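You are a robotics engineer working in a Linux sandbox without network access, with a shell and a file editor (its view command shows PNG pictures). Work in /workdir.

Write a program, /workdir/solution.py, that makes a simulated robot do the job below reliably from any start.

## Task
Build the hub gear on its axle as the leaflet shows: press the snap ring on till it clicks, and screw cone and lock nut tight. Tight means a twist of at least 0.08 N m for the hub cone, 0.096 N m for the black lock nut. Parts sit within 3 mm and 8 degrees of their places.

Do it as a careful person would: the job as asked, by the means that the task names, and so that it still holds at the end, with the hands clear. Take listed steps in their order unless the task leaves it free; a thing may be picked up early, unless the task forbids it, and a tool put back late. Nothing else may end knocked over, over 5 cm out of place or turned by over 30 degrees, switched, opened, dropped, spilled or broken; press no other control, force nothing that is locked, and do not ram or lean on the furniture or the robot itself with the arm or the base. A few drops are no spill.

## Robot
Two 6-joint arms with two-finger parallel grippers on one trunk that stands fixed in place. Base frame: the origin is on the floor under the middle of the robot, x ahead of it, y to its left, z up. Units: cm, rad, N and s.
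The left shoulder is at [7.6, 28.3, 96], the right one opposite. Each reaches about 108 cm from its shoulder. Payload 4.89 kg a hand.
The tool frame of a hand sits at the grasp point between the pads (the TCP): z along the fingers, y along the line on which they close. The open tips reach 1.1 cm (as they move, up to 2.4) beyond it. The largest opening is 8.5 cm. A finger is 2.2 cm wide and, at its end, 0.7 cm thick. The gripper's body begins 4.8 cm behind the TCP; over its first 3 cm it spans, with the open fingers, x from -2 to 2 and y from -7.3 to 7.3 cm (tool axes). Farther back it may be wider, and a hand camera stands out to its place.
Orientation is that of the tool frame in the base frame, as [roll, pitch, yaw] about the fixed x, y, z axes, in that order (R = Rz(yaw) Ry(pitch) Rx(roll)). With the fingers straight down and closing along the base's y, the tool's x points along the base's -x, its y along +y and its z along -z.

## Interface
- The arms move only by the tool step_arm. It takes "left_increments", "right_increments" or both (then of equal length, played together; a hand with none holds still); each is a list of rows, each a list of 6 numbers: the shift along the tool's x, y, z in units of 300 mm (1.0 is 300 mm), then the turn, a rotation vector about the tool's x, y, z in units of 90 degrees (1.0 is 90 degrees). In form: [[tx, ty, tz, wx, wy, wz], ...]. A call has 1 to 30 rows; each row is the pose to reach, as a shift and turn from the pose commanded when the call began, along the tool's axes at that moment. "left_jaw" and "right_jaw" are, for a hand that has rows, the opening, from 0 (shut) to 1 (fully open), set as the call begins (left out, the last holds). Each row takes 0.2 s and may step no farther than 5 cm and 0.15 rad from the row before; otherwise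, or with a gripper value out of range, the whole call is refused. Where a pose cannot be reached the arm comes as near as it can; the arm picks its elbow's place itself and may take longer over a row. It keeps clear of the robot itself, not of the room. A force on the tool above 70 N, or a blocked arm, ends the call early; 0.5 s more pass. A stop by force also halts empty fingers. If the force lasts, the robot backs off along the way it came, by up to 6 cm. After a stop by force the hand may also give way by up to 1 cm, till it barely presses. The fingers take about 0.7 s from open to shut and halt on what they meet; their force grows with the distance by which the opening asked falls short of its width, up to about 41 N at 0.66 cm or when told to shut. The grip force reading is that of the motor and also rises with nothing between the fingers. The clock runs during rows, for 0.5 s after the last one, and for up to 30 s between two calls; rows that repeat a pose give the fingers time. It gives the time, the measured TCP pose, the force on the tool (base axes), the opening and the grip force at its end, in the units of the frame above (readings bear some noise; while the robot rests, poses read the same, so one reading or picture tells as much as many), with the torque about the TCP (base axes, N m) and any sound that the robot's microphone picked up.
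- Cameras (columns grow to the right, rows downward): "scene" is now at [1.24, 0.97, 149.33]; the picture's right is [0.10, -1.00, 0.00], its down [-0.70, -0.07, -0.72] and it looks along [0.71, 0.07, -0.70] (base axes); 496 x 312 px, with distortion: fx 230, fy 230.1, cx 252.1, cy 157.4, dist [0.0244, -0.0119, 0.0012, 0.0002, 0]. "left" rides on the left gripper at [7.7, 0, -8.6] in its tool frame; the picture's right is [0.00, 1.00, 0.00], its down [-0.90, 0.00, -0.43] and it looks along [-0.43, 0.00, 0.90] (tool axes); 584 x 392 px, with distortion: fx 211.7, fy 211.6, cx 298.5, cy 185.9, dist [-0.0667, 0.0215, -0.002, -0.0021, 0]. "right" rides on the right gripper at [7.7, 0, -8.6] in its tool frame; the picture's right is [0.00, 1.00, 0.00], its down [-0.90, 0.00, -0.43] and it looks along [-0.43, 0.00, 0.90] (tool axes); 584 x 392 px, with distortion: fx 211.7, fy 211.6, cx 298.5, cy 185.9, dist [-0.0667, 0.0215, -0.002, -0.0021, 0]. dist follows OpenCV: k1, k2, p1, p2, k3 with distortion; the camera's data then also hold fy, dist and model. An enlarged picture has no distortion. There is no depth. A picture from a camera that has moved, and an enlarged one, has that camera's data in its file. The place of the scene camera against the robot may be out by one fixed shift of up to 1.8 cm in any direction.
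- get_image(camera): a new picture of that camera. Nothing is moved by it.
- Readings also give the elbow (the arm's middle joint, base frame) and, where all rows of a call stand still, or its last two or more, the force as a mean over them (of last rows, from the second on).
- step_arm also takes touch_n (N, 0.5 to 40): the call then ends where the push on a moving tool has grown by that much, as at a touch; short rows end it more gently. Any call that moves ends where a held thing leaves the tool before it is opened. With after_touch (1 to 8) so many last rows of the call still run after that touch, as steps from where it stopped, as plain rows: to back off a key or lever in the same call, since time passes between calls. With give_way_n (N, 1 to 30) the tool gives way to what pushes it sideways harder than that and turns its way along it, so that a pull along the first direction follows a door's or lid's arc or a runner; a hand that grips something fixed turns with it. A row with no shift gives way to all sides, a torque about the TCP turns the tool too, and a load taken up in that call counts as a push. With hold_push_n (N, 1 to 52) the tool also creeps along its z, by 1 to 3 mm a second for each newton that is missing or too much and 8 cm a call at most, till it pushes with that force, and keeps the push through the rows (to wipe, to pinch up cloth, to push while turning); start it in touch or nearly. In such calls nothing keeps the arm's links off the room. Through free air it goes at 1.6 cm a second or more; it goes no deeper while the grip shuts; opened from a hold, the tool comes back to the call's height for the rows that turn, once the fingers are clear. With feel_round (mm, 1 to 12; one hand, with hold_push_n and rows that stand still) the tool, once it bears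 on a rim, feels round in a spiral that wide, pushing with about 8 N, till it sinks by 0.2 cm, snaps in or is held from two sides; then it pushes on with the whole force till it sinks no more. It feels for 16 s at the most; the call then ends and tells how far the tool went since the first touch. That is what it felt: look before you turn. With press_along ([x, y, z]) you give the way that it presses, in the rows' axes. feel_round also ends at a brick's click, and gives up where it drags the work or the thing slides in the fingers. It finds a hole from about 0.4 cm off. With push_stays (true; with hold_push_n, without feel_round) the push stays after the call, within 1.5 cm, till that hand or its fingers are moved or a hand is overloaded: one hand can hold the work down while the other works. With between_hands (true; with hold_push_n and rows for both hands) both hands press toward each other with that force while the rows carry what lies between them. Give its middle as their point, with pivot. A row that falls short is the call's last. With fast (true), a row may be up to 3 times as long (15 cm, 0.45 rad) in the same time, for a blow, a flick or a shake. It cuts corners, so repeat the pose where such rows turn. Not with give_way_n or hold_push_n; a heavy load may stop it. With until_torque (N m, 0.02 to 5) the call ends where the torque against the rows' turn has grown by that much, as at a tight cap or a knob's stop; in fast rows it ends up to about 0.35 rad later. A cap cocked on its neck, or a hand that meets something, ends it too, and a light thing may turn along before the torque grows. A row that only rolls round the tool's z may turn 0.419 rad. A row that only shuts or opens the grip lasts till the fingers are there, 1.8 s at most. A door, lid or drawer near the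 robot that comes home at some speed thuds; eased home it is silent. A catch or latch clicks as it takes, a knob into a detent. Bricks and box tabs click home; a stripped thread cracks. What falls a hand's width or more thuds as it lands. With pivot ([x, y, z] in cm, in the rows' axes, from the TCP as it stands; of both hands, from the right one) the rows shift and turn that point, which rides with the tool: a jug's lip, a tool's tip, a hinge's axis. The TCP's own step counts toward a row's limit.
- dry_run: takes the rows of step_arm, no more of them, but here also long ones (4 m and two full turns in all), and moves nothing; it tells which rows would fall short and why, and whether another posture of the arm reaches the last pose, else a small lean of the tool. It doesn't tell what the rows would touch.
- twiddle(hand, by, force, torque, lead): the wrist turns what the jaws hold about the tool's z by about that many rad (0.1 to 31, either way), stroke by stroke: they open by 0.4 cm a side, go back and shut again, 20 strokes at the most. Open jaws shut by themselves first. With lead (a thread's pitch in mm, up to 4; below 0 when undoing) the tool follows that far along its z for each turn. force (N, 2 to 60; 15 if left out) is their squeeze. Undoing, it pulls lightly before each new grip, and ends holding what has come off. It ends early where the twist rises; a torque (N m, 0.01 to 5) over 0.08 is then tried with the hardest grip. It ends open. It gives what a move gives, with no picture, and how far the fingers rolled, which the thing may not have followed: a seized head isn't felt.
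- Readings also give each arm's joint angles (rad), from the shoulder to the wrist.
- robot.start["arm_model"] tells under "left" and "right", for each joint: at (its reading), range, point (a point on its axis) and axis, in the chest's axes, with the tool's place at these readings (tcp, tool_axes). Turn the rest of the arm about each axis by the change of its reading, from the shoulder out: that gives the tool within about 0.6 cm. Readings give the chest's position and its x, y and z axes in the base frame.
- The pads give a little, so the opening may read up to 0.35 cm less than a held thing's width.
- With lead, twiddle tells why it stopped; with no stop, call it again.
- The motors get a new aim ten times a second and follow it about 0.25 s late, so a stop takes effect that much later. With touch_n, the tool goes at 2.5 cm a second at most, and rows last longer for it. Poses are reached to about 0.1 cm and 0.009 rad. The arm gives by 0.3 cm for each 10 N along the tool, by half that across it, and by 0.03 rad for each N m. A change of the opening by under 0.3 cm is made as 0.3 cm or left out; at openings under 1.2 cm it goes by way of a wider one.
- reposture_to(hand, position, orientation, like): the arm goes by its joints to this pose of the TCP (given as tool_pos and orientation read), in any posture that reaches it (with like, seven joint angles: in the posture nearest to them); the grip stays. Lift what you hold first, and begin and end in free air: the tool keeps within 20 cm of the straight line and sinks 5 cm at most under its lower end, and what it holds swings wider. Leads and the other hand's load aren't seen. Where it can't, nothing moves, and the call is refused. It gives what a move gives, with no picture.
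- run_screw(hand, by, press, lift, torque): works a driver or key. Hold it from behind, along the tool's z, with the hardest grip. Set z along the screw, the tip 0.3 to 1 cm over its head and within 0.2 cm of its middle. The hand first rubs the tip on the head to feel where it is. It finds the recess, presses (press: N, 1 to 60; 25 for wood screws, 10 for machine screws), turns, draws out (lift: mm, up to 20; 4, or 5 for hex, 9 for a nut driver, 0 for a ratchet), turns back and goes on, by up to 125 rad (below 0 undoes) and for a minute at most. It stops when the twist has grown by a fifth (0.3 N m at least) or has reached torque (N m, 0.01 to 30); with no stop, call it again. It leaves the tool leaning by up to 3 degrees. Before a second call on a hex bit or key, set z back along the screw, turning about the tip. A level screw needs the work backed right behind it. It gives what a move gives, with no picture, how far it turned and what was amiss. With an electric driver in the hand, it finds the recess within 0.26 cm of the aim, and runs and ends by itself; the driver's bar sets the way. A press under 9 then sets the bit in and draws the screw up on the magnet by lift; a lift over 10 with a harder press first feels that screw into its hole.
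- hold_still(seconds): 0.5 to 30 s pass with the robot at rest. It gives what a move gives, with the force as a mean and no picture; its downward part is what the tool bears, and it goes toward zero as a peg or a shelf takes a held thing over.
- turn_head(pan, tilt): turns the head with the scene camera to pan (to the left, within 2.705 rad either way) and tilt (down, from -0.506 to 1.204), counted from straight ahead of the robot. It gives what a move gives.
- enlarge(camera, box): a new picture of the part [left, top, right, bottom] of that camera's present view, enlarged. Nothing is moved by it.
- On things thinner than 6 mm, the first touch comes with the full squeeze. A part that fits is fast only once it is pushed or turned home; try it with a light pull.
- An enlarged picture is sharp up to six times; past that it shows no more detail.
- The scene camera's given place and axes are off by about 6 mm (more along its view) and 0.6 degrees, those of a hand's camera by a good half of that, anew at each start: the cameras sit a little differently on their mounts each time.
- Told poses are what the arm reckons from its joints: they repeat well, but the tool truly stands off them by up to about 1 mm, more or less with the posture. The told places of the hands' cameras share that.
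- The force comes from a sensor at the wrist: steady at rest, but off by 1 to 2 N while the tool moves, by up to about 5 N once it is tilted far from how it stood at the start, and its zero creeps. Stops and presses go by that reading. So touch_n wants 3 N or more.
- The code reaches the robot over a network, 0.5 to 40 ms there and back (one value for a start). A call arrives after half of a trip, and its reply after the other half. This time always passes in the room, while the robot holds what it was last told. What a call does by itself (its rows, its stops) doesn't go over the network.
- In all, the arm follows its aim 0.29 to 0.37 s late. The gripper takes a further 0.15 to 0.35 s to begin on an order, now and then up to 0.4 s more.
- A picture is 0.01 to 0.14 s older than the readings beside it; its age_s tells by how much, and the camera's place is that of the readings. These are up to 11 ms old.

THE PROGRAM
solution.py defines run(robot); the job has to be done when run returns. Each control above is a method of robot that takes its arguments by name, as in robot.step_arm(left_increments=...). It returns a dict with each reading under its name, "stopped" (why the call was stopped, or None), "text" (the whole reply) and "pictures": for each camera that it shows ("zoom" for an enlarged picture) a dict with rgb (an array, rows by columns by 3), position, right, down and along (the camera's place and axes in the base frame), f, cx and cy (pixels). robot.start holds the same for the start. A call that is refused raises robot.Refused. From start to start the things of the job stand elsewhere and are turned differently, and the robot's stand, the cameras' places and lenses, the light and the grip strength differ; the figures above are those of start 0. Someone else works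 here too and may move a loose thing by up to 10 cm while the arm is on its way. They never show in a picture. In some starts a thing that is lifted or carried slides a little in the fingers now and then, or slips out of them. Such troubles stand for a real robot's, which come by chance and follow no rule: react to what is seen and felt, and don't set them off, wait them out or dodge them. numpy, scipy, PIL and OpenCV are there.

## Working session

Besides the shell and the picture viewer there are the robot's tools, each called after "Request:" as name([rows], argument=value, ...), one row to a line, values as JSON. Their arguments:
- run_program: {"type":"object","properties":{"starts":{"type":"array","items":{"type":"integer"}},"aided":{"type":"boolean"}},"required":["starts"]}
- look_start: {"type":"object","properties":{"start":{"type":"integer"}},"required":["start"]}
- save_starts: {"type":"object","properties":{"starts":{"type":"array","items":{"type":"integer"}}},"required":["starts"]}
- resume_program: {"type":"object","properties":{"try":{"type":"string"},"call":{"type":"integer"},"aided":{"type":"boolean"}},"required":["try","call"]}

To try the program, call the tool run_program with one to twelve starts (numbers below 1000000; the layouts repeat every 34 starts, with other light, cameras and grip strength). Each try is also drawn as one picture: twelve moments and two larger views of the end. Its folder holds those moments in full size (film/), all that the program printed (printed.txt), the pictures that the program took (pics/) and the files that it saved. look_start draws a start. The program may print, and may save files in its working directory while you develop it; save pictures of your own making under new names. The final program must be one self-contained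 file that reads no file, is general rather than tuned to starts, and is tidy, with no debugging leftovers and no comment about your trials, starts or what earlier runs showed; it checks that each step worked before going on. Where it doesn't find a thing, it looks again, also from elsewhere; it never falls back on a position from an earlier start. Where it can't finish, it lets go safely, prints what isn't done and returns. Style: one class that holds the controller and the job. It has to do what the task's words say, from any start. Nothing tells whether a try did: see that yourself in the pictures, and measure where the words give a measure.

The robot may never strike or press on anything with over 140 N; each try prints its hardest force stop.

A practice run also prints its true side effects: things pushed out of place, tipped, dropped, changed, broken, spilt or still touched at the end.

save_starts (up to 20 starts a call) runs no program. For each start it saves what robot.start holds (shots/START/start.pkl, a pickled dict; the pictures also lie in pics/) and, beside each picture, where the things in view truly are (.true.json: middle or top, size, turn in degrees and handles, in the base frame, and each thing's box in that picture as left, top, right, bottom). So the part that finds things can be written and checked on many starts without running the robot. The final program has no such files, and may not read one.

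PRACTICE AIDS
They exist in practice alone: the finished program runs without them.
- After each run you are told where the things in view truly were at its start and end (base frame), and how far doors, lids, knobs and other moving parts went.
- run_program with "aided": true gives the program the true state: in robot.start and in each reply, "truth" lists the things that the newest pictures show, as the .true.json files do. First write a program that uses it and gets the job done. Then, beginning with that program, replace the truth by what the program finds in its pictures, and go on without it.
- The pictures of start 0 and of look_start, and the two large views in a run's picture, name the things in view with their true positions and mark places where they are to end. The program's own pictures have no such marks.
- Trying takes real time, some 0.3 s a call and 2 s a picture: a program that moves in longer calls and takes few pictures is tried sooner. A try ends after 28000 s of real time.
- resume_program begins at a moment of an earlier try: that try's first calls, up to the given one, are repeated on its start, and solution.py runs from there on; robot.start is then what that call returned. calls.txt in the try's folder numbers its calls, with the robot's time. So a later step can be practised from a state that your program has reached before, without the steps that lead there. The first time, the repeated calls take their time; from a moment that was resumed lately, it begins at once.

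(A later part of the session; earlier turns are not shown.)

```bash
cd /workdir; cat src/h_job.py
```

```text
    # ------------------------------------------------------------ planning a grip

    def seat_poses(self, part):
        """The poses in which a part may end."""
        base = self.stand
        if part.guide == "planet carrier" or part.name == "clutch":
            carrier = self.where["planet carrier"]
            base = pose([*carrier[:2, 3], self.stand[2, 3]], UP * yaw_of(carrier))
        count = part.form.fold if part.form.fold > 1 or part.name == "snap ring" else 24
        return [base @ part.seat @ pose(turn=UP * 2 * np.pi * k / count) for k in range(count)]

    def over_axle(self, T, gap):
        """A part's pose raised till its underside is that far over the axle's end."""
        return shifted(T, UP * (self.stand[2, 3] + AXLE_TOP + gap - T[2, 3]))

    def on_stand(self, T):
        x, y, z = apply(inverse(self.stand), T[:3, 3])
        return np.hypot(x, y) < 3.5 and z > 3

    def way_out(self, T, tool):
        """The shift that lifts a part clear, as nearly upward as the pads' faces allow."""
        height = self.over_axle(T, 1.5)[2, 3] - T[2, 3] if self.on_stand(T) else 3.5
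        return unit(UP - tool[2, 1] * tool[:3, 1]) * height

    def let_go_height(self, tool_at_seat, boxes, points):
        """How far above its seat a part must be let go for the hand to stay clear."""
        lowest = np.inf
        for rise in (9, 7, 5.5, 4.5, 3.5, 3, 2.5, 2.1, 1.8, 1.5, 1.3, 1.1, 0.9, 0.7, 0.55, 0.4, 0.3, 0.2, 0.1, 0):
            if self.clearance(shifted(tool_at_seat, UP * rise), boxes, points) < 0.07:
                break
            lowest = rise
        return lowest

    def plan(self, part, grips, seats):
        """The best hand and grip for a part, with the best of the seats if there are any; None if none will do."""
        lying = self.where[part.name]
        poses = [lying, lying @ pose(UP * part.form.height, [0, np.pi, 0])]
        poses = [T for T in poses if T[2, 2] > -0.7] if part.reversible else [lying]
        there, at_stand = self.obstacles(part.name, lying), self.obstacles(part.name, self.stand)
        grips, narrow = all_turns(part, grips), self.hand_boxes(part.width + 0.4)
        wide = {width: self.hand_boxes(width + 0.9, width + 0.3) for width in {way[1] for way in grips}}
        drop_at = cache(lambda put: self.let_go_height(np.reshape(put, (4, 4)), narrow, at_stand))
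        chosen, lowest = None, np.inf
        for (cost, width, grip), T, hand in product(grips, poses, HANDS):
            take = T @ grip
            cost += 0.3 * (hand in self.parked) + 3 * (1 + take[2, 2])
            if cost >= lowest or take[2, 2] > -0.3 or abs(take[2, 1]) > 0.6:
                continue
            approach = [shifted(take, share * self.way_out(T, take)) for share in (0, 0.15, 0.4, 1)]
            cost += 0.15 * abs(self.posture(hand, take).roll)
            if cost >= lowest or self.spare(hand, take, approach[-1]) < 0.25:
                continue
            gap = self.clearance(take, wide[width], there)
            cost += 5 * max(0.25 - gap, 0)
            if gap < -0.03 or cost >= lowest or not self.is_free(hand, approach, wide[width], there, min(gap, 0.1) - 0.02):
                continue
            way = dict(hand=hand, lying=T, width=width, grip=grip)
            if not seats:
                chosen, lowest = Record(**way), cost
                chosen.info = cost, gap #dev
            for seat in seats:
                put = seat @ grip
                least = self.spare(hand, put, self.over_axle(seat, 1.6) @ grip)
                total = cost + 0.15 * abs(self.posture(hand, put).roll) + 0.3 * max(3.0 - least, 0)
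                if least > 0.25 and total < lowest:
                    drop = drop_at(tuple(put.round(3).flat))
                    total += drop * (0.5 if part.guide == "axle" else 1.5)
                    if drop < 2.6 and total < lowest:
                        chosen, lowest = Record(seat=seat, **way), total
                        chosen.info = 'cost %.1f drop %.1f gap %.2f spare %.1f' % (total, drop, gap, least) #dev
        if chosen: self.log('PLAN', part.name, chosen.hand, 'lean %.0f' % (180 - np.degrees(lean_of(chosen.grip))), chosen.info)
        return chosen

    # ------------------------------------------------------------ taking and fitting a part

    def take(self, part, plan):
        """Picks a part up, after a last look at it."""
        hand, form, T = plan.hand, part.form, plan.lying
        out = self.way_out(T, T @ plan.grip)
        self.travel(hand, shifted(T @ plan.grip, out), jaw=min(plan.width + 2.5, OPEN))
        view = self.look(hand, apply(T, UP * form.height / 2), form.radius + 0.6)
        view.screens = self.stack() if self.on_stand(T) else []
        score, T = locate([view], form, T, [0.3, 0.3, 0, 0, 0, 0.05 * bool(form.fold)])
        self.note("pre " + part.name, view, form, T, score, (T - plan.lying)[:3, 3])
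        if score < 0.35 - 2 * form.wire:
            raise RuntimeError(f"the {part.name} is not where it was")
        self.where[part.name], take = T, T @ plan.grip
        self.move(hand, shifted(take, 0.75 * out), jaw=plan.width + 0.9)
        self.move(hand, take, step=0.5, touch_n=6)
        self.log("down", (inverse(take) @ self.tool(hand))[:3, 3], self.force(hand))
        if np.linalg.norm((self.tool(hand) - take)[:3, 3]) > 0.3:
            raise RuntimeError(f"something is in the way of the {part.name}")
        self.set_jaw(hand, 0)
        self.log("grip", self.opening(hand), self.reading[f"{hand}_grip_force"], self.force(hand))
        if abs(self.opening(hand) - plan.width) > 0.3:
            raise RuntimeError(f"the {part.name} is not gripped as meant")
        self.held[hand] = Record(part=part, pose=inverse(self.tool(hand)) @ self.where.pop(part.name))
        self.move(hand, shifted(take, out), step=0.8)
        self.see_held(hand)

    def stack(self, without=None):
        """The shapes and poses of the axle and what is on it."""
        return [(AXLE, self.stand)] * (without != "axle") + [(PART[name].form, self.where[name])
                                                             for name in self.built if name != without]

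    def holds(self, hand):
        return bool(self.held[hand]) and self.opening(hand) > 0.45 + 0.5 * self.held[hand].part.width

    def see_held(self, hand):
        """Sees how a part sits between the pads, where it may have slid and tipped."""
        load = self.held[hand]
        if not self.holds(hand):
            raise RuntimeError(f"the {load.part.name} slipped out of the fingers")
        form, tool = load.part.form, self.tool(hand)
        view = self.look(hand, apply(tool @ load.pose, UP * form.height / 2), form.radius + 0.5)
        view.camera = facing(0) @ inverse(tool) @ view.camera
        guess, slack = facing(0) @ load.pose, [0.3, 0.3, 0.2, 0.03, 0.1, 0.1 * bool(form.fold)]
        score, T = locate([view], form, guess, [0.3, 0.3, 0.02, 0, 0, slack[5]], 0.25)
        if not form.wire:
            score, T = settle([view], form, T, slack)
        slid = best(locate([view], form, nudge(guess, [0, 0, z, 0, tip, 0], form.height / 2), slack, 0.6)
                    for z, tip in product((-0.3, 0, 0.3), (-0.3, -0.15, 0, 0.15, 0.3)))
        if slid[0] > score + 0.1 + form.wire:
            score, T = slid
        T = kept_in_range(view, form, T, guess)
        self.note("held " + load.part.name, view, form, T, score, (T - guess)[:3, 3], np.degrees(turn_of(T @ inverse(guess))), self.truth(load.part))
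        if score < 0.3:
            raise RuntimeError(f"the {load.part.name} sits badly in the fingers")
        load.pose = inverse(facing(0)) @ T

    def see_guide(self, hand, seat):
        """Looks past a held part at what it is to go onto; gives the seat, corrected."""
        load = self.held[hand]
        guide = load.part.guide
        form, T = (AXLE, self.stand) if guide == "axle" else (PART[guide].form, self.where[guide])
        middle = apply(T, UP * (form.height - 1.0))
        above = self.over_axle(seat, 1.6) @ inverse(load.pose)
        points, boxes = self.obstacles(near=seat), self.hand_boxes(self.opening(hand), load=load)
        if self.spare(hand, above, seat @ inverse(load.pose)) < 0:
            raise RuntimeError(f"the {load.part.name} cannot be brought over the axle in this grip")
        choices = [(-9.0, above)]
        for distance in (0, 1.5, 3, 4.5, 6):
            for offset in around(distance, np.arange(12 if distance else 1) * np.pi / 6):
                goal = shifted(above, [*offset, 0])
                if self.spare(hand, goal) < 0.3 or not self.is_free(hand, [goal], boxes, points, 0.5):
                    continue
                camera = self.camera_pose(hand, goal)
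                trial = Record(f=100.0, centre=np.array([130.0, 85.0]), size=np.array([260, 170]), camera=camera,
                               blind=np.zeros((170, 260), np.uint8), screens=[(load.part.form, goal @ load.pose)])
                blind_fingers(trial, goal, self.opening(hand))
                relative = inverse(camera) @ T
                share = len(outline(trial, form, relative)[0]) / len(seen_edges(form, inverse(relative)[:3, 3]))
                slant = np.arccos(unit(camera[:3, 3] - middle)[2])
                choices.append((4 * share - abs(slant - 0.3) - 0.03 * distance, goal))
        self.travel(hand, best(choices)[1])
        self.see_held(hand)
        view = self.look(hand, middle, max(form.radius + 0.6, 1.8))
        view.screens = self.stack(guide) + [(load.part.form, self.tool(hand) @ load.pose)]
        yaws = (0, -0.15, 0.15) if form.fold else (0,)
        score, found = best(locate([view], form, T @ pose(turn=UP * yaw), [0.2, 0.2, 0.03, 0, 0, 0.1 * bool(form.fold)])
                            for yaw in yaws)
        self.note("guide " + guide, view, form, found, score, (found - T)[:3, 3], np.degrees(yaw_of(inverse(T) @ found)))
        if score < 0.3:
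            raise RuntimeError(f"the {guide} is not where it was")
        found[2, 3] = T[2, 3]
        if guide == "axle":
            self.stand = found
        else:
            self.where[guide] = found
        if guide == "planet carrier":
            return found @ inverse(T) @ seat
        return placed(seat, [*found[:2, 3], seat[2, 3]])

    def rise(self, hand, seat):
        """How far a held part is above its seat."""
        return (self.tool(hand) @ self.held[hand].pose - seat)[2, 3]

    def sink(self, hand, seat, start, end, ledges, **options):
        """Lowers a held part between two heights over its seat, slowly where it may catch."""
        heights = [start]
        while heights[-1] > end:
            nearest = min(abs(heights[-1] - ledge - 0.1) for ledge in (*ledges, end))
            heights.append(max(heights[-1] - (0.15 if nearest < 0.45 else 0.45), end))
        rows = [shifted(seat, UP * height) @ inverse(self.held[hand].pose) for height in heights]
        return self.follow(hand, self.line(hand, self.aim[hand], rows[0], 0.5) + rows, **options)

    def fit_on(self, hand, seat):
        """Lowers a held part as far as the fingers can follow it; gives its seat."""
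        part = self.held[hand].part
        top = AXLE_TOP - part.seat[2, 3]
        on_axle = part.form.tubes[0, 0] < 0.6 and not part.seat[:2, 3].any()
        ledges = [height for height in (top * on_axle, part.catch) if height]
        for attempt, offset in enumerate([(0, 0), (0, 0), (0, 0), (0.13, 0), (-0.13, 0), (0, 0), (0, 0.13), (0, -0.13)]):
            if attempt in (0, 2, 5):
                seat = self.see_guide(hand, seat)
                self.move(hand, self.over_axle(seat, 1.2) @ inverse(self.held[hand].pose))
            drop = self.let_go_height(seat @ inverse(self.held[hand].pose), self.hand_boxes(part.width + 0.4),
                                      self.obstacles(near=seat)) + 0.04
            if drop > 3:
                break
            aim = shifted(seat, [*offset, 0])
            self.sink(hand, aim, self.rise(hand, seat), drop, ledges, touch_n=6)
            self.log("  sunk", self.rise(hand, seat), drop, ledges, (self.tool(hand) @ self.held[hand].pose - aim)[:2, 3], self.force(hand), self.truth(part))
            before = np.inf
            while drop + 0.15 < self.rise(hand, seat) < before - 0.2:
                before = self.rise(hand, seat)
                self.sink(hand, aim, before, drop, [*ledges, before], touch_n=10, give_way_n=3)
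                self.log("  pushed", self.rise(hand, seat), (self.tool(hand) @ self.held[hand].pose - aim)[:2, 3], self.force(hand), self.truth(part))
            if not self.holds(hand):
                raise RuntimeError(f"the {part.name} slipped out of the fingers")
            if self.rise(hand, seat) < max(drop + 0.2, min(ledges) - 0.4):
                return seat
            self.note("stuck", self.look(hand, (self.tool(hand) @ self.held[hand].pose)[:3, 3], 3), part.form, self.tool(hand) @ self.held[hand].pose, 0)
            lift = top + 1.6 - self.rise(hand, seat) if attempt in (1, 4, 7) else 0.6
            self.move(hand, shifted(self.aim[hand], UP * lift), step=0.8)
        raise RuntimeError(f"the {part.name} does not go on")

    def let_go(self, hand, lift):
        """Opens the fingers a little and draws them straight up."""
        self.set_jaw(hand, self.opening(hand) + 0.45)
        self.held[hand] = None
        self.move(hand, shifted(self.aim[hand], UP * lift), step=1.2)

    def way_off_axle(self, hand):
        return max(self.stand[2, 3] + AXLE_TOP + 4.0 - self.aim[hand][2, 3], 0.5)

    def is_seated(self, hand, part, seat, play):
        """Looks from two sides whether a part sits level on the axle, at most by play above its seat."""
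        self.where[part.name] = shifted(seat, UP * max(self.where.get(part.name, seat)[2, 3] - seat[2, 3], 0))
        form, middle = part.form, apply(seat, UP * part.form.height)
        side, views = np.arctan2(*(self.camera_pose(hand, self.aim[hand])[:2, 3] - middle[:2])[::-1]), []
        side = np.pi + np.clip(wrap(side - np.pi), -1.0, 1.0)
        for x, y in (around(0.3, [side + 0.5])[0], around(0.75, [side - 0.5])[0]):
            self.view_from(hand, middle, [x, y, 1], 15)
            views.append(self.look(hand, middle, form.radius + 1.0))
            views[-1].screens = self.stack(part.name)
        score, T = locate(views, form, seat, [0.2, 0.2, 0.1, 0, 0, 0.2 * bool(form.fold)])
        turns = np.arange(3) * 2 * np.pi / 3 / form.fold if form.fold else [0]
        amiss = best(locate(views, form, seat @ pose(UP * z, UP * turn), [0.3, 0.3, 0.4, 0.15, 0.15, 0.2],
                            0.4 if score > 0.35 else 3.0) for z, turn in product((0, 0.3, 0.6, 1.0, 1.6), turns))
        self.log('  level/other', score, amiss[0], (amiss[1] - seat)[:3, 3], np.degrees(lean_of(amiss[1])))
        if amiss[0] > score + 0.1 + form.wire:
            score, T = amiss
        for view in views: self.note("after " + part.name, view, form, T, score, (T - seat)[:3, 3], np.degrees(turn_of(inverse(seat) @ T)), self.truth(part))
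        self.where[part.name] = T if score > 0.3 - form.wire else self.stand
        miss = (self.where[part.name] - seat)[:3, 3]
        return np.hypot(*miss[:2]) < 0.3 and -0.4 < miss[2] < play and lean_of(T) < 0.12

    def put_aside(self, hand):
        """Sets a held part down on a free spot of the board, as upright as the hand can turn it."""
        load, points, boxes = self.held[hand], self.obstacles(), self.hand_boxes(self.opening(hand) + 0.5)
        form, tree = load.part.form, cKDTree(apply(inverse(self.board), points)[:, :2])
        spots = [spot for spot in grid(-10.5, 4.2, -29, 28, 1.5) if tree.query(spot)[0] > form.radius + 0.5]
        spots = sorted(spots, key=lambda spot: spot[0] + 0.1 * abs(spot[1]) - 8 * min(tree.query(spot)[0], 4.5))[:30:2]
        turns = [facing(heading, lean) @ load.pose for heading in np.radians(np.arange(-180, 180, 30))
                 for lean in np.radians(np.arange(-60, 46, 5))]
        for turn, spot in product(sorted(turns, key=lean_of), spots):
            T = self.board @ set_down(form, placed(turn, [*spot, 0]))
            goal = T @ inverse(load.pose)
            above = shifted(goal, UP * 3.5)
            if self.spare(hand, goal, above) > 0.5 and self.is_free(hand, [shifted(goal, UP * 0.5), above], boxes, points, 0.1):
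                self.log('ASIDE', spot, np.degrees(lean_of(T)), np.degrees(lean_of(goal)))
                self.travel(hand, above)
                self.move(hand, shifted(goal, UP * (self.let_go_height(goal, boxes, points) + 0.03)), step=0.5, touch_n=6)
                self.where[load.part.name] = T
                return self.let_go(hand, 4.0)
        raise RuntimeError(f"there is no room to set the {load.part.name} down")

    def mount_part(self, part, again):
        """Takes a part from where it lies to its seat and checks it there."""
        play = 0.9 if part.name in TWIST else 0.28
        if again and self.on_stand(self.where.get(part.name, self.stand)):
            seat = min(self.seat_poses(part), key=lambda T: apart(T, self.where[part.name]))
            if self.is_seated(self.nearest_hand(seat[:3, 3]), part, seat, play):
                return
        if (again or part.name in LOOSE) and not self.on_stand(self.where.get(part.name, self.stand)):
            self.find(part)
        plan = self.plan(part, fitting_grips(part), self.seat_poses(part))
        if not plan:
            plan = self.plan(part, rough_grips(part), [])
            if plan:
                self.take(part, plan)
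                self.put_aside(plan.hand)
            raise RuntimeError(f"the {part.name} could not be taken to the axle as it lay")
        self.take(part, plan)
        seat = self.fit_on(plan.hand, plan.seat)
        self.let_go(plan.hand, self.way_off_axle(plan.hand))
        if not self.is_seated(plan.hand, part, seat, play):
            raise RuntimeError(f"the {part.name} does not sit right")

    # ------------------------------------------------------------ snap ring and threads

    def press_snap_ring(self, part, again):
        """Presses on the ring with both fingertips till it is heard to snap."""
        ring, opening = self.where[part.name], 3.6
        top, points, boxes = apply(ring, UP * part.form.height), self.obstacles(near=ring), self.hand_boxes(opening)
        choices = []
        for hand, lean, heading in product(HANDS, SMALL_LEANS, np.radians(np.arange(-90, 91, 15))):
            T = pose(top) @ facing(heading, lean) @ pose([-PAD * min(lean / 0.06, 1), 0, -tip_reach(opening)])
            if self.spare(hand, T, shifted(T, UP * 4)) > 0.2 and self.is_free(hand, [shifted(T, UP)], boxes, points, 0.1):
                turn = abs(wrap(self.posture(hand, T).roll - again, np.pi))
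                choices.append((-lean - 0.01 * (turn + (hand in self.parked)), (hand, T)))
        if not choices:
            raise RuntimeError("the snap ring is out of reach")
        hand, T = best(choices)[1]
        self.travel(hand, shifted(T, UP * 4), jaw=opening)
        self.move(hand, shifted(T, UP * 0.5))
        self.move(hand, shifted(T, UP * -0.3), step=0.2, touch_n=6)
        self.log("touch", (self.tool(hand) - T)[:3, 3], self.force(hand), self.sounds)
        for force in (36, 52):
            if "snap" not in self.sounds:
                self.follow(hand, [self.aim[hand]] * 4, hold_push_n=force, press_along=(-UP @ T[:3, :3]).tolist())
                self.log("press", force, (self.tool(hand) - T)[:3, 3], self.force(hand), self.opening(hand), self.sounds)
        self.move(hand, shifted(T, UP * 4), jaw=opening + 0.6)
        if "snap" not in self.sounds:
            raise RuntimeError("the snap ring did not click")

    def turning_pose(self, part):
        """The hand that can turn a nut on the axle, its pose at the start of a stroke and the stroke's angle."""
        nut = self.where[part.name]
        points, boxes = self.obstacles(part.name, nut), self.hand_boxes(part.width + 0.9)
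        for lean in SMALL_LEANS:
            stroke, choices = np.pi if lean < 0.08 else np.pi / 3, []
            for hand, k in product(HANDS, range(6)):
                down = facing(yaw_of(nut) + k * np.pi / 3) @ pose([0, 0, -tip_reach(part.width)])
                tips = nut[:3, 3] + UP * (part.low + 0.08 + 0.8 * lean)
                start = pose(tips, lean * np.cross(self.posture(hand, shifted(down, tips)).outward, UP)) @ down
                poses = [start @ pose(turn=UP * stroke * share) for share in np.linspace(0, 1, 13)]
                if (self.spare(hand, *poses, shifted(start, UP * 2.2)) > 0.15
                        and self.is_free(hand, poses, boxes, points, 0)):
                    choices.append((-abs(self.posture(hand, poses[6]).roll) - (hand in self.parked), (hand, start)))
            if choices:
                return (*best(choices)[1], stroke)
        raise RuntimeError(f"the {part.name} is out of reach")

    def run_down(self, part):
        """Turns a nut down its thread, stroke by stroke, till it meets resistance at its seat."""
        hand, start, stroke = self.turning_pose(part)
        nut = self.where[part.name]
        left = nut[2, 3] - (self.stand @ part.seat)[2, 3]
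        self.travel(hand, shifted(start, UP * 2.2), jaw=part.width + 1.0)
        angle, sunk, stops = 0.0, 0.0, 0
        while stops < (1 if sunk > left - 0.15 else 3) and sunk < left + 0.3:
            self.move(hand, shifted(start, -UP * min(sunk, left)) @ pose(turn=UP * wrap(angle, np.pi / 3)), step=0.6)
            reply = self.order("twiddle", hand=hand, by=stroke, lead=10 * PITCH, torque=0.08)
            self.aim[hand], self.aim_weight[hand] = self.tool(hand), 1
            angle += reply["fingers rolled"]
            if reply["stopped"]: self.log("twiddled", angle, left, (self.tool(hand) - start)[:3, 3], wrap(yaw_of(inverse(start) @ self.tool(hand)) - angle, np.pi / 3), self.force(hand), self.opening(hand))
            sunk, stops = angle * PITCH / 2 / np.pi, stops + 1 if reply["stopped"] else 0
        self.move(hand, shifted(self.aim[hand], UP * self.way_off_axle(hand)), step=0.6, jaw=part.width + 1.0)
        if not self.is_seated(hand, part, pose(nut[:3, 3] - UP * left, UP * (yaw_of(nut) - angle)), 0.2):
            raise RuntimeError(f"the {part.name} does not run down its thread")

    def twist(self, hand):
        """The torque about the upright that the wrist feels, as a mean of several readings."""
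        readings = [dict(self.reading)] + [self.order("hold_still", seconds=0.5) for _ in range(2)]
        return np.mean([reading[f"{hand}_wrist_torque"][2] for reading in readings])

    def screw(self, part, again):
        """Runs a nut down, then turns it on in small steps till it holds well over the twist asked for."""
        if again:
            self.mount_part(part, again)
        self.run_down(part)
        hand, start, _ = self.turning_pose(part)
        self.travel(hand, shifted(start, UP * 2.2), jaw=part.width + 1.0)
        self.move(hand, start, step=0.6)
        rest, twist = self.twist(hand), 0.0
        self.set_jaw(hand, 0)
        self.log('gripped', rest, self.reading[f"{hand}_wrist_torque"][2], self.opening(hand))
        for angle in np.arange(1, 11) * 0.025:
            if twist < 1.6 * TWIST[part.name]:
                self.follow(hand, [start @ pose(turn=UP * angle)])
                twist = self.twist(hand) - rest
                self.log('step', angle, twist, self.force(hand), self.opening(hand))
        self.set_jaw(hand, part.width + 1.0)
        self.move(hand, shifted(self.aim[hand], UP * self.way_off_axle(hand)), step=0.6)
        if twist < 1.25 * TWIST[part.name]:
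            raise RuntimeError(f"the {part.name} is not tight")

    # ------------------------------------------------------------ the job

    def recover(self):
        """Frees and lifts the hands after a step went wrong; a part that is still held is set down."""
        for hand in set(HANDS) - self.parked:
            load, tool = self.held[hand], self.tool(hand)
            lift = self.way_off_axle(hand) if self.on_stand(tool) else max(self.board[2, 3] + 7 - tool[2, 3], 0.5)
            if self.holds(hand):
                self.move(hand, shifted(tool, UP * lift), step=0.8)
                self.put_aside(hand)
                continue
            if load:
                below = self.stand @ load.part.seat if self.on_stand(tool) else self.board
                self.where[load.part.name] = placed(below, [*tool[:2, 3], below[2, 3]])
            self.let_go(hand, lift)

    def persist(self, step, part):
        """Does a step, and begins it anew from a safe state if it goes wrong."""
        for again in range(TRIES):
            try:
                return step(part, again)
            except RuntimeError as trouble:
                print(f"{part.name}: {trouble}")
                self.log("TROUBLE", trouble)
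                self.recover()
        raise RuntimeError(f"the {part.name} could not be fitted")

    def build(self):
        try:
            self.take_stock(self.map_bench())
            for part in PARTS:
                self.snapshot(part.name)
                self.persist(self.mount_part, part)
                if part.name == "snap ring":
                    self.persist(self.press_snap_ring, part)
                if part.name in TWIST:
                    self.persist(self.screw, part)
                self.built.append(part.name)
            print("The hub is built.")
        except RuntimeError as trouble:
            print(f"Stopped: {trouble}. Not done: {', '.join(p.name for p in PARTS if p.name not in self.built)}.")
        for hand in HANDS:
            if self.holds(hand):
                self.move(hand, placed(self.aim[hand], [*self.aim[hand][:2, 3], BENCH_HEIGHT]), step=0.5, touch_n=6)
                self.let_go(hand, self.way_off_axle(hand))
            self.park(hand)
```

```bash
cd /workdir; cat src/a_geom.py src/b_shapes.py src/c_kit.py
```

```text
"""Builds the hub gear on its axle, part by part, in the order of the leaflet.

Lengths are in cm, angles in rad. A pose is a 4 x 4 matrix. The frame of a part has its origin
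in the middle of its underside and z along its bore.
"""
from functools import cache
from itertools import combinations, product
from types import SimpleNamespace as Record

import cv2
import numpy as np
from scipy.optimize import least_squares
from scipy.spatial import cKDTree
from scipy.spatial.transform import Rotation

UP = np.array([0.0, 0.0, 1.0])
HANDS = ("left", "right")
WIDE = (8, 8, 8, 5, 5, 3, 3, 2, 2, 1.5, 1.5)


# ---------------------------------------------------------------- poses

def unit(v):
    v = np.asarray(v, float)
    return v / np.maximum(np.linalg.norm(v, axis=-1, keepdims=True), 1e-9)


def wrap(angle, period=2 * np.pi):
    return (angle + period / 2) % period - period / 2


def pose(shift=(0, 0, 0), turn=(0, 0, 0)):
    T = np.eye(4)
    T[:3, :3] = cv2.Rodrigues(np.asarray(turn, float))[0]
    T[:3, 3] = shift
    return T


def inverse(T):
    out = np.eye(4)
    out[:3, :3] = T[:3, :3].T
    out[:3, 3] = -T[:3, 3] @ T[:3, :3]
    return out


def apply(T, points):
    return np.asarray(points, float) @ T[:3, :3].T + T[:3, 3]


def shifted(T, by):
    return pose(by) @ T


def placed(T, position):
    return shifted(T, np.asarray(position, float) - T[:3, 3])


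def turn_of(T):
    return Rotation.from_matrix(T[:3, :3]).as_rotvec()


def blend(a, b, share):
    step = inverse(a) @ b
    return a @ pose(share * step[:3, 3], share * turn_of(step))


def apart(a, b):
    """How far two poses differ; a turn counts by its way at a radius of 8."""
    step = inverse(a) @ b
    return np.linalg.norm(np.r_[step[:3, 3], 8 * turn_of(step)])


def yaw_of(T):
    return np.arctan2(T[1, 0] - T[0, 1], T[0, 0] + T[1, 1])


def lean_of(T):
    return np.arccos(np.clip(T[2, 2], -1, 1))


def upright(T):
    return pose(T[:3, 3], UP * yaw_of(T))


def around(radius, angles):
    return np.column_stack([radius * np.cos(angles), radius * np.sin(angles)])


# ---------------------------------------------------------------- shapes of the parts

def path(corners, closed=True, spacing=0.1):
    """Points and tangents along straight edges, kept off the corners."""
    corners = np.asarray(corners, float)
    ends = np.roll(corners, -1, 0) if closed else corners[1:]
    rows = []
    for a, b in zip(corners, ends):
        count = max(1, int(np.linalg.norm(b - a) / spacing))
        rows += [[*(a + (b - a) * (i + 0.7) / (count + 0.4)), *unit(b - a)] for i in range(count)]
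    return np.array(rows)


def circle(radius, z, centre=(0, 0), gap=0.0):
    """Points and tangents along a level circle; a gap of that half angle faces -y."""
    count = int(min(14 + 24 * radius, 56))
    a = gap - np.pi / 2 + (np.arange(count) + 0.5) * 2 * (np.pi - gap) / count
    return np.column_stack([around(radius, a) + centre, np.full(count, z),
                            -np.sin(a), np.cos(a), np.zeros(count)])


def circles(*pairs):
    return [circle(radius, z) for radius, z in pairs]


def level(outline, z):
    return np.column_stack([outline, np.full(len(outline), z)])


def teeth(count, root, tip, foot, crest, phase=0.0):
    """Outline of a toothed wheel; foot and crest are a tooth's half widths as parts of the pitch."""
    steps = np.arange(count)[:, None] + [-foot, -crest, crest, foot]
    return around(np.tile([root, tip, tip, root], count), phase + steps.ravel() * 2 * np.pi / count)


def hexagon(flats, z0, z1):
    outline = around(flats / np.sqrt(3), np.arange(6) * np.pi / 3)
    posts = [path([[*p, z0], [*p, z1]], False) for p in outline]
    return np.vstack([path(level(outline, z0)), path(level(outline, z1)), *posts])


def tube(inner, outer, z0, z1, centre=(0, 0), smooth=True):
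    """A solid that hides what is behind it; a smooth one also shows its two side lines."""
    return [inner, outer, z0, z1, *centre, smooth]


def shape(tubes, edges, fold=0, wire=0.0, side_on=None):
    """fold is the number of like turns about the bore, 0 for a part that is round.
    With wire, the edges are the middle line of a wire of that radius.
    side_on is the shape that stands in for this one where it is seen from the side."""
    tubes = np.array(tubes, float)
    return Record(tubes=tubes, edges=np.vstack(edges), fold=fold, wire=wire, side_on=side_on, hull=hull_points(tubes),
                  radius=(tubes[:, 1] + np.hypot(*tubes[:, 4:6].T)).max(), height=tubes[:, 3].max())


def turned(rings, tubes=(), edges=(), fold=0):
    """A shape of stacked, chamfered rings (inner, outer, z0, z1), with further tubes and edges."""
    pairs = []
    for inner, outer, z0, z1 in rings:
        pairs += [(outer - 0.04, z1), (outer, z1 - 0.04), (outer - 0.01, z0 + 0.02),
                  (inner + 0.07, z1), (inner, z1 - 0.07), (inner + 0.02, z0 + 0.04)]
    return shape([*(tube(*ring) for ring in rings), *tubes], [*circles(*pairs), *edges], fold)


def hidden(tubes, points, eye):
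    """Which points the tubes hide from the eye, all in the tubes' frame."""
    skin = 0.04
    ray = (eye - points)[:, None]
    rise = np.where(np.abs(ray[..., 2]) < 1e-6, 1e-6, ray[..., 2])
    low = (tubes[:, 2] + skin - points[:, 2:]) / rise
    high = (tubes[:, 3] - skin - points[:, 2:]) / rise
    t0, t1 = np.maximum(np.minimum(low, high), 0), np.minimum(np.maximum(low, high), 1)
    start = points[:, None, :2] - tubes[:, 4:6]
    a, b, c = (ray[..., :2] ** 2).sum(-1) + 1e-9, (start * ray[..., :2]).sum(-1), (start ** 2).sum(-1)
    nearest, first, last = (a * t * t + 2 * b * t + c for t in (np.clip(-b / a, t0, t1), t0, t1))
    return ((t0 < t1) & (tubes[:, 0] < tubes[:, 1]) & (nearest < (tubes[:, 1] - skin) ** 2)
            & (np.maximum(first, last) > (tubes[:, 0] + skin) ** 2)).any(1)


def seen_edges(form, eye):
    """The points and tangents of a shape that show as edges from the eye (in the shape's frame)."""
    if form.side_on and abs(unit(eye)[2]) < 0.55:
        form = form.side_on
    rows = [form.edges]
    if form.wire:
        across = unit(np.cross(eye - form.edges[:, :3], form.edges[:, 3:]))
        rows = [form.edges + np.pad(side * form.wire * across, ((0, 0), (0, 3))) for side in (-1, 1)]
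    for _, radius, z0, z1, x, y, smooth in form.tubes:
        distance = np.hypot(eye[0] - x, eye[1] - y)
        count = min(25, int((z1 - z0) * distance / np.linalg.norm(eye - [x, y, z1]) / (0.06 + 0.05 * radius)))
        if smooth and count and distance > 1.3 * radius:
            heights = z0 + (np.arange(count) + 0.5) * (z1 - z0) / count
            sides = np.arctan2(eye[1] - y, eye[0] - x) + np.arccos(radius / distance) * np.array([-1, 1])
            rows += [[[x + dx, y + dy, z, 0, 0, 1] for z in heights] for dx, dy in around(radius, sides)]
    rows = np.vstack(rows)
    end_on = np.abs((unit(eye - rows[:, :3]) * rows[:, 3:]).sum(1)) > 0.96
    return rows[~end_on & ~hidden(form.tubes, rows[:, :3], eye)]


def joined(members):
    """One shape from upright (shape, pose) pairs."""
    tubes, edges = [], []
    for form, T in members:
        moved = form.tubes.copy()
        moved[:, 2:4] += T[2, 3]
        moved[:, 4:6] = apply(T, level(moved[:, 4:6], 0))[:, :2]
        tubes += list(moved)
        edges.append(np.hstack([apply(T, form.edges[:, :3]), form.edges[:, 3:] @ T[:3, :3].T]))
    return shape(tubes, edges)


def hull_points(tubes):
    """Points on the walls and tops of tubes."""
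    points = []
    for inner, outer, z0, z1, x, y, _ in tubes:
        rings = [(outer, z) for z in np.linspace(z0, z1, int((z1 - z0) / 0.4) + 2)]
        rings += [(r, z1) for r in np.arange(outer - 0.6, inner - 0.01, -0.6)]
        for radius, z in rings:
            angles = np.linspace(0, 2 * np.pi, int(10 + 11 * radius), endpoint=False)
            points.append(level(around(radius, angles) + [x, y], z))
    return np.vstack(points)


# ---------------------------------------------------------------- the kit
# The board's frame has its origin on the board under the axle, x toward the leaflet.

BENCH_HEIGHT = 74.0
BOARD_THICKNESS = 1.2
BENCH_AREA = (-16.3, 24.0, -48.0, 34.0)
BOARD_AREA = (-13.8, 7.5, -32.5, 31.5)
OTHER_BOARD_AREA = (-12.8, 6.3, -85.0, -36.5)
FOOT_AREA = (-4.0, 4.0, -4.0, 4.0)
FOOT_HEIGHT = 2.2
AXLE_TOP = 12.9
AXLE_RADIUS = 0.49
BORE = 0.53
PITCH = 0.1
TWIST = {"hub cone": 0.08, "lock nut": 0.096}
TRIES = 6
PINS = around(1.57, np.pi / 4 + np.arange(4) * np.pi / 2)


def rectangle(x0, x1, y0, y1):
    return np.array([[x0, y0], [x1, y0], [x1, y1], [x0, y1]])


def on_leaflet(points):
    """Points given as (way up the leaning leaflet, y), in the board's frame."""
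    up, y = np.transpose(points)
    return np.column_stack([8.25 + 0.485 * up, y, 0.875 * up - 1.0])


def gear_shape(bore):
    wheel = teeth(16, 0.7, 0.878, 0.3, 0.13)
    return shape([tube(bore, 0.78, 0, 1, smooth=False)],
                 [path(level(wheel, 1.0), spacing=0.08), path(level(wheel, 0.0), spacing=0.3), circle(bore, 1.0)], 16)


def clutch_shape():
    arm = level([[0.86, 0.25], [1.5, 0.25], [1.5, -0.25], [0.86, -0.25]], 0.45)
    arms = [path(apply(pose(turn=[0, 0, k * np.pi / 2]), arm), False, 0.06) for k in range(4)]
    ends = [tube(0, 0.3, 0.05, 0.45, c, False) for c in around(1.2, np.arange(4) * np.pi / 2)]
    return turned([(BORE, 0.85, 0, 0.9)], ends, arms, 4)


def spring_shape():
    turns = np.linspace(0, 5.5, 176)
    line = level(around(0.65, 2 * np.pi * turns), np.interp(turns, [0.6, 4.9], [0.09, 1.31]))
    coils = np.hstack([line, unit(np.gradient(line, axis=0))])
    return shape([tube(0.55, 0.71, 0.25, 1.1), tube(0.7, 0.7, 0, 1.4, smooth=False)], [coils[:30], coils[-36:]], 1,
                 wire=0.065, side_on=shape([tube(0, 0.6, 0.1, 1.3, smooth=False)], [coils], 1, wire=0.062))


def cage_shape():
    balls = around(2.09, np.pi / 2 + np.arange(18) * np.pi / 9)
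    return shape([tube(1.8, 2.37, 0.15, 0.35, smooth=False)],
                 circles((2.37, 0.31), (1.81, 0.29)) + [circle(0.25, 0.36, c)[::3] for c in balls], 18)


AXLE = shape([tube(0, AXLE_RADIUS, 4.1, AXLE_TOP - 2.9), tube(0, AXLE_RADIUS, AXLE_TOP - 2.9, AXLE_TOP - 0.2),
              tube(0, 0.44, AXLE_TOP - 0.3, AXLE_TOP, smooth=False)],
             3 * circles((0.395, AXLE_TOP)) + circles((0.48, AXLE_TOP - 0.2)))
LEAFLET = shape([tube(0, 0, 0, 0)], [path(on_leaflet([[3, -21], [30, -21], [30, 21], [3, 21]]), False, 0.8)])


def part(name, form, home, peg, width, low, seat, guide="axle", catch=0.0, flats=0, spot=(0, 0), reversible=False):
    """A part waits at home on its peg (radius, height). It is gripped at this width, with the fingertips
    at height low, and across flats if it has that many. It goes to height seat over spot, lined up by
    its guide; from catch above the seat on, it has to pass other parts."""
    shoulder = max(z1 for _, outer, _, z1, x, y, _ in form.tubes if outer + np.hypot(x, y) > width / 2 - 0.1)
    return Record(name=name, form=form, home=pose(home), peg=peg, width=width, low=low, shoulder=shoulder, flats=flats,
                  seat=pose([*spot, seat]), guide=guide, catch=catch, reversible=reversible)


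PARTS = [
    part("planet carrier",
         turned([(BORE, 2.0, 0, 0.75), (BORE, 2.85, 0.75, 1.05)], [tube(0, 0.25, 1.05, 2.72, c) for c in PINS],
                [circle(r, z, c) for c in PINS for r, z in ((0.17, 2.75), (0.25, 2.67), (0.25, 1.05))], 4),
         (3.5, 10.8, 0), (0.47, 1.0), 5.7, 0.45, 4.2),
    part("sun gear", gear_shape(BORE), (4.2, 17.1, 0.4), (0.65, 1.1), 1.52, 0.35, 5.27, reversible=True),
    *[part(f"planet gear {k + 1}", gear_shape(0.28), (-10.21, 8.12 + 5 * k, 0.4), (0.5, 1.1), 1.52, 0.5, 5.27,
           "planet carrier", 1.68, spot=PINS[k], reversible=True) for k in range(4)],
    part("carrier plate",
         turned([(BORE, 2.225, 0, 0.3), (BORE, 0.85, 0.3, 0.9)], edges=2 * [circle(0.3, 0.3, c) for c in PINS], fold=4),
         (-3.815, 10.1, 0.8), (1.3, 1.45), 4.4, -0.25, 6.28, "planet carrier", 0.67),
    part("gear ring", turned([(2.42, 2.85, 0, 2.2)]),
         (2.82, 26.11, 0), (2.3, 1.0), 5.7, 0.9, 5.27, "carrier plate", 1.0),
    part("clutch", clutch_shape(), (-3.21, 17.41, 0.6), (0.7, 1.25), 3.0, 0.05, 7.19, flats=4),
    part("clutch spring", spring_shape(), (-4.9, 23.35, 0.2), (0.65, 1.2), 1.42, 0.5, 8.1, reversible=True),
    part("spring collar", turned([(BORE, 0.8, 0, 0.4)]), (-7.5, 28.42, 0.8), (0.7, 1.1), 1.56, -0.1, 9.5,
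         reversible=True),
    part("ball ring", turned([(1.7, 2.36, 0, 0.4), (1.7, 2.9, 0.4, 0.82), (2.4, 2.9, 0.82, 1.35)]),
         (3.17, -10.41, 0), (1.65, 0.9), 5.8, 0.55, 7.12, "gear ring", 0.38),
    part("ball cage", cage_shape(), (3.45, -19.21, 0.8), (2.05, 1.2), 4.7, -0.1, 7.98, "ball ring", 0.4,
         reversible=True),
    part("driver",
         shape([tube(0.9, 1.7, 0, 0.4), tube(0.9, 2.5, 0.4, 0.7), tube(0.9, 1.7, 0.7, 1.87),
                tube(1.14, 1.69, 1.87, 2.25, smooth=False)],
               circles((2.5, 0.67), (2.5, 0.42), (1.7, 2.15), (1.6, 2.25), (1.16, 2.25), (0.9, 1.87), (1.7, 0.72),
                       (1.69, 0.02), (0.92, 0.04))),
         (3.16, -27.57, 0), (0.85, 0.9), 3.4, 1.05, 8.1, catch=1.8),
    part("hub sprocket",
         turned([(1.74, 2.2, 0.3, 0.9)], [tube(1.74, 3.45, 0, 0.3, smooth=False)],
                [path(level(teeth(16, 2.905, 3.61, 0.36, 0.05), 0.29), spacing=0.2)], 16),
         (-7.03, -11.59, 0.5), (2.2, 1.15), 4.4, 0.42, 8.82, "driver", 1.53),
    part("snap ring",
         shape([tube(1.73, 2.24, 0, 0.4)],
               [circle(r, z, gap=0.16) for r, z in ((2.24, 0.4), (1.73, 0.4), (2.24, 0.0))], 1),
         (-5.23, -20.89, 0.8), (2.0, 1.15), 4.48, 0.05, 9.85, "driver", 0.5, reversible=True),
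    part("hub cone",
         shape([tube(0.52, 0.75, 0.1, 0.5, smooth=False), tube(0.52, 0.9, 0.25, 0.6, smooth=False),
                tube(0.52, 1.25, 0.5, 0.69, smooth=False), tube(0.52, 0.8, 0.6, 1.4, smooth=False),
                tube(0.65, 0.75, 0, 0.2, smooth=False)],
               [hexagon(1.59, 0.69, 1.38),
                *circles((1.21, 0.66), (1.25, 0.56), (1.04, 0.5), (0.75, 0), (0.526, 0.14), *2 * [(0.545, 1.36)])], 6),
         (-4.33, -28.6, 0.2), (0.7, 1.2), 1.6, 0.8, 9.95, flats=6),
    part("lock washer", turned([(BORE, 1.0, 0, 0.2)]), (-11.45, -22.89, 0.9), (0.75, 1.1), 1.98, -0.15, 11.35,
         reversible=True),
    part("lock nut",
         shape([tube(0.47, 0.8, 0, 0.8, smooth=False)], [hexagon(1.6, 0.02, 0.78), circle(0.54, 0.79)], 6),
         (-10.45, -28.58, 0.5), (0.7, 1.2), 1.6, 0.15, 11.55, flats=6, reversible=True),
]
PART = {p.name: p for p in PARTS}

LOOSE = ("planet carrier", "gear ring", "ball ring", "driver", "hub cone", "clutch spring")
LANDMARKS = [p for p in PARTS if p.name not in LOOSE]

PEGGED = joined([(p.form, p.home) for p in LANDMARKS])
BOARD = shape([tube(0, AXLE_RADIUS, 0, 1, smooth=False)],
              [path(level(rectangle(*BOARD_AREA), 0), spacing=1.8), path(level(rectangle(-4, 4, -4, 4), 2.2), spacing=1),
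               path([[-4, -4, 0], [-4, 4, 0]], False, 0.8), path(on_leaflet([[30, -15], [30, 15]]), False, 2),
               *[circle(p.form.radius, p.home[2, 3] + 0.3, p.home[:2, 3])[::6] for p in LANDMARKS if p.form.radius > 2]])
```

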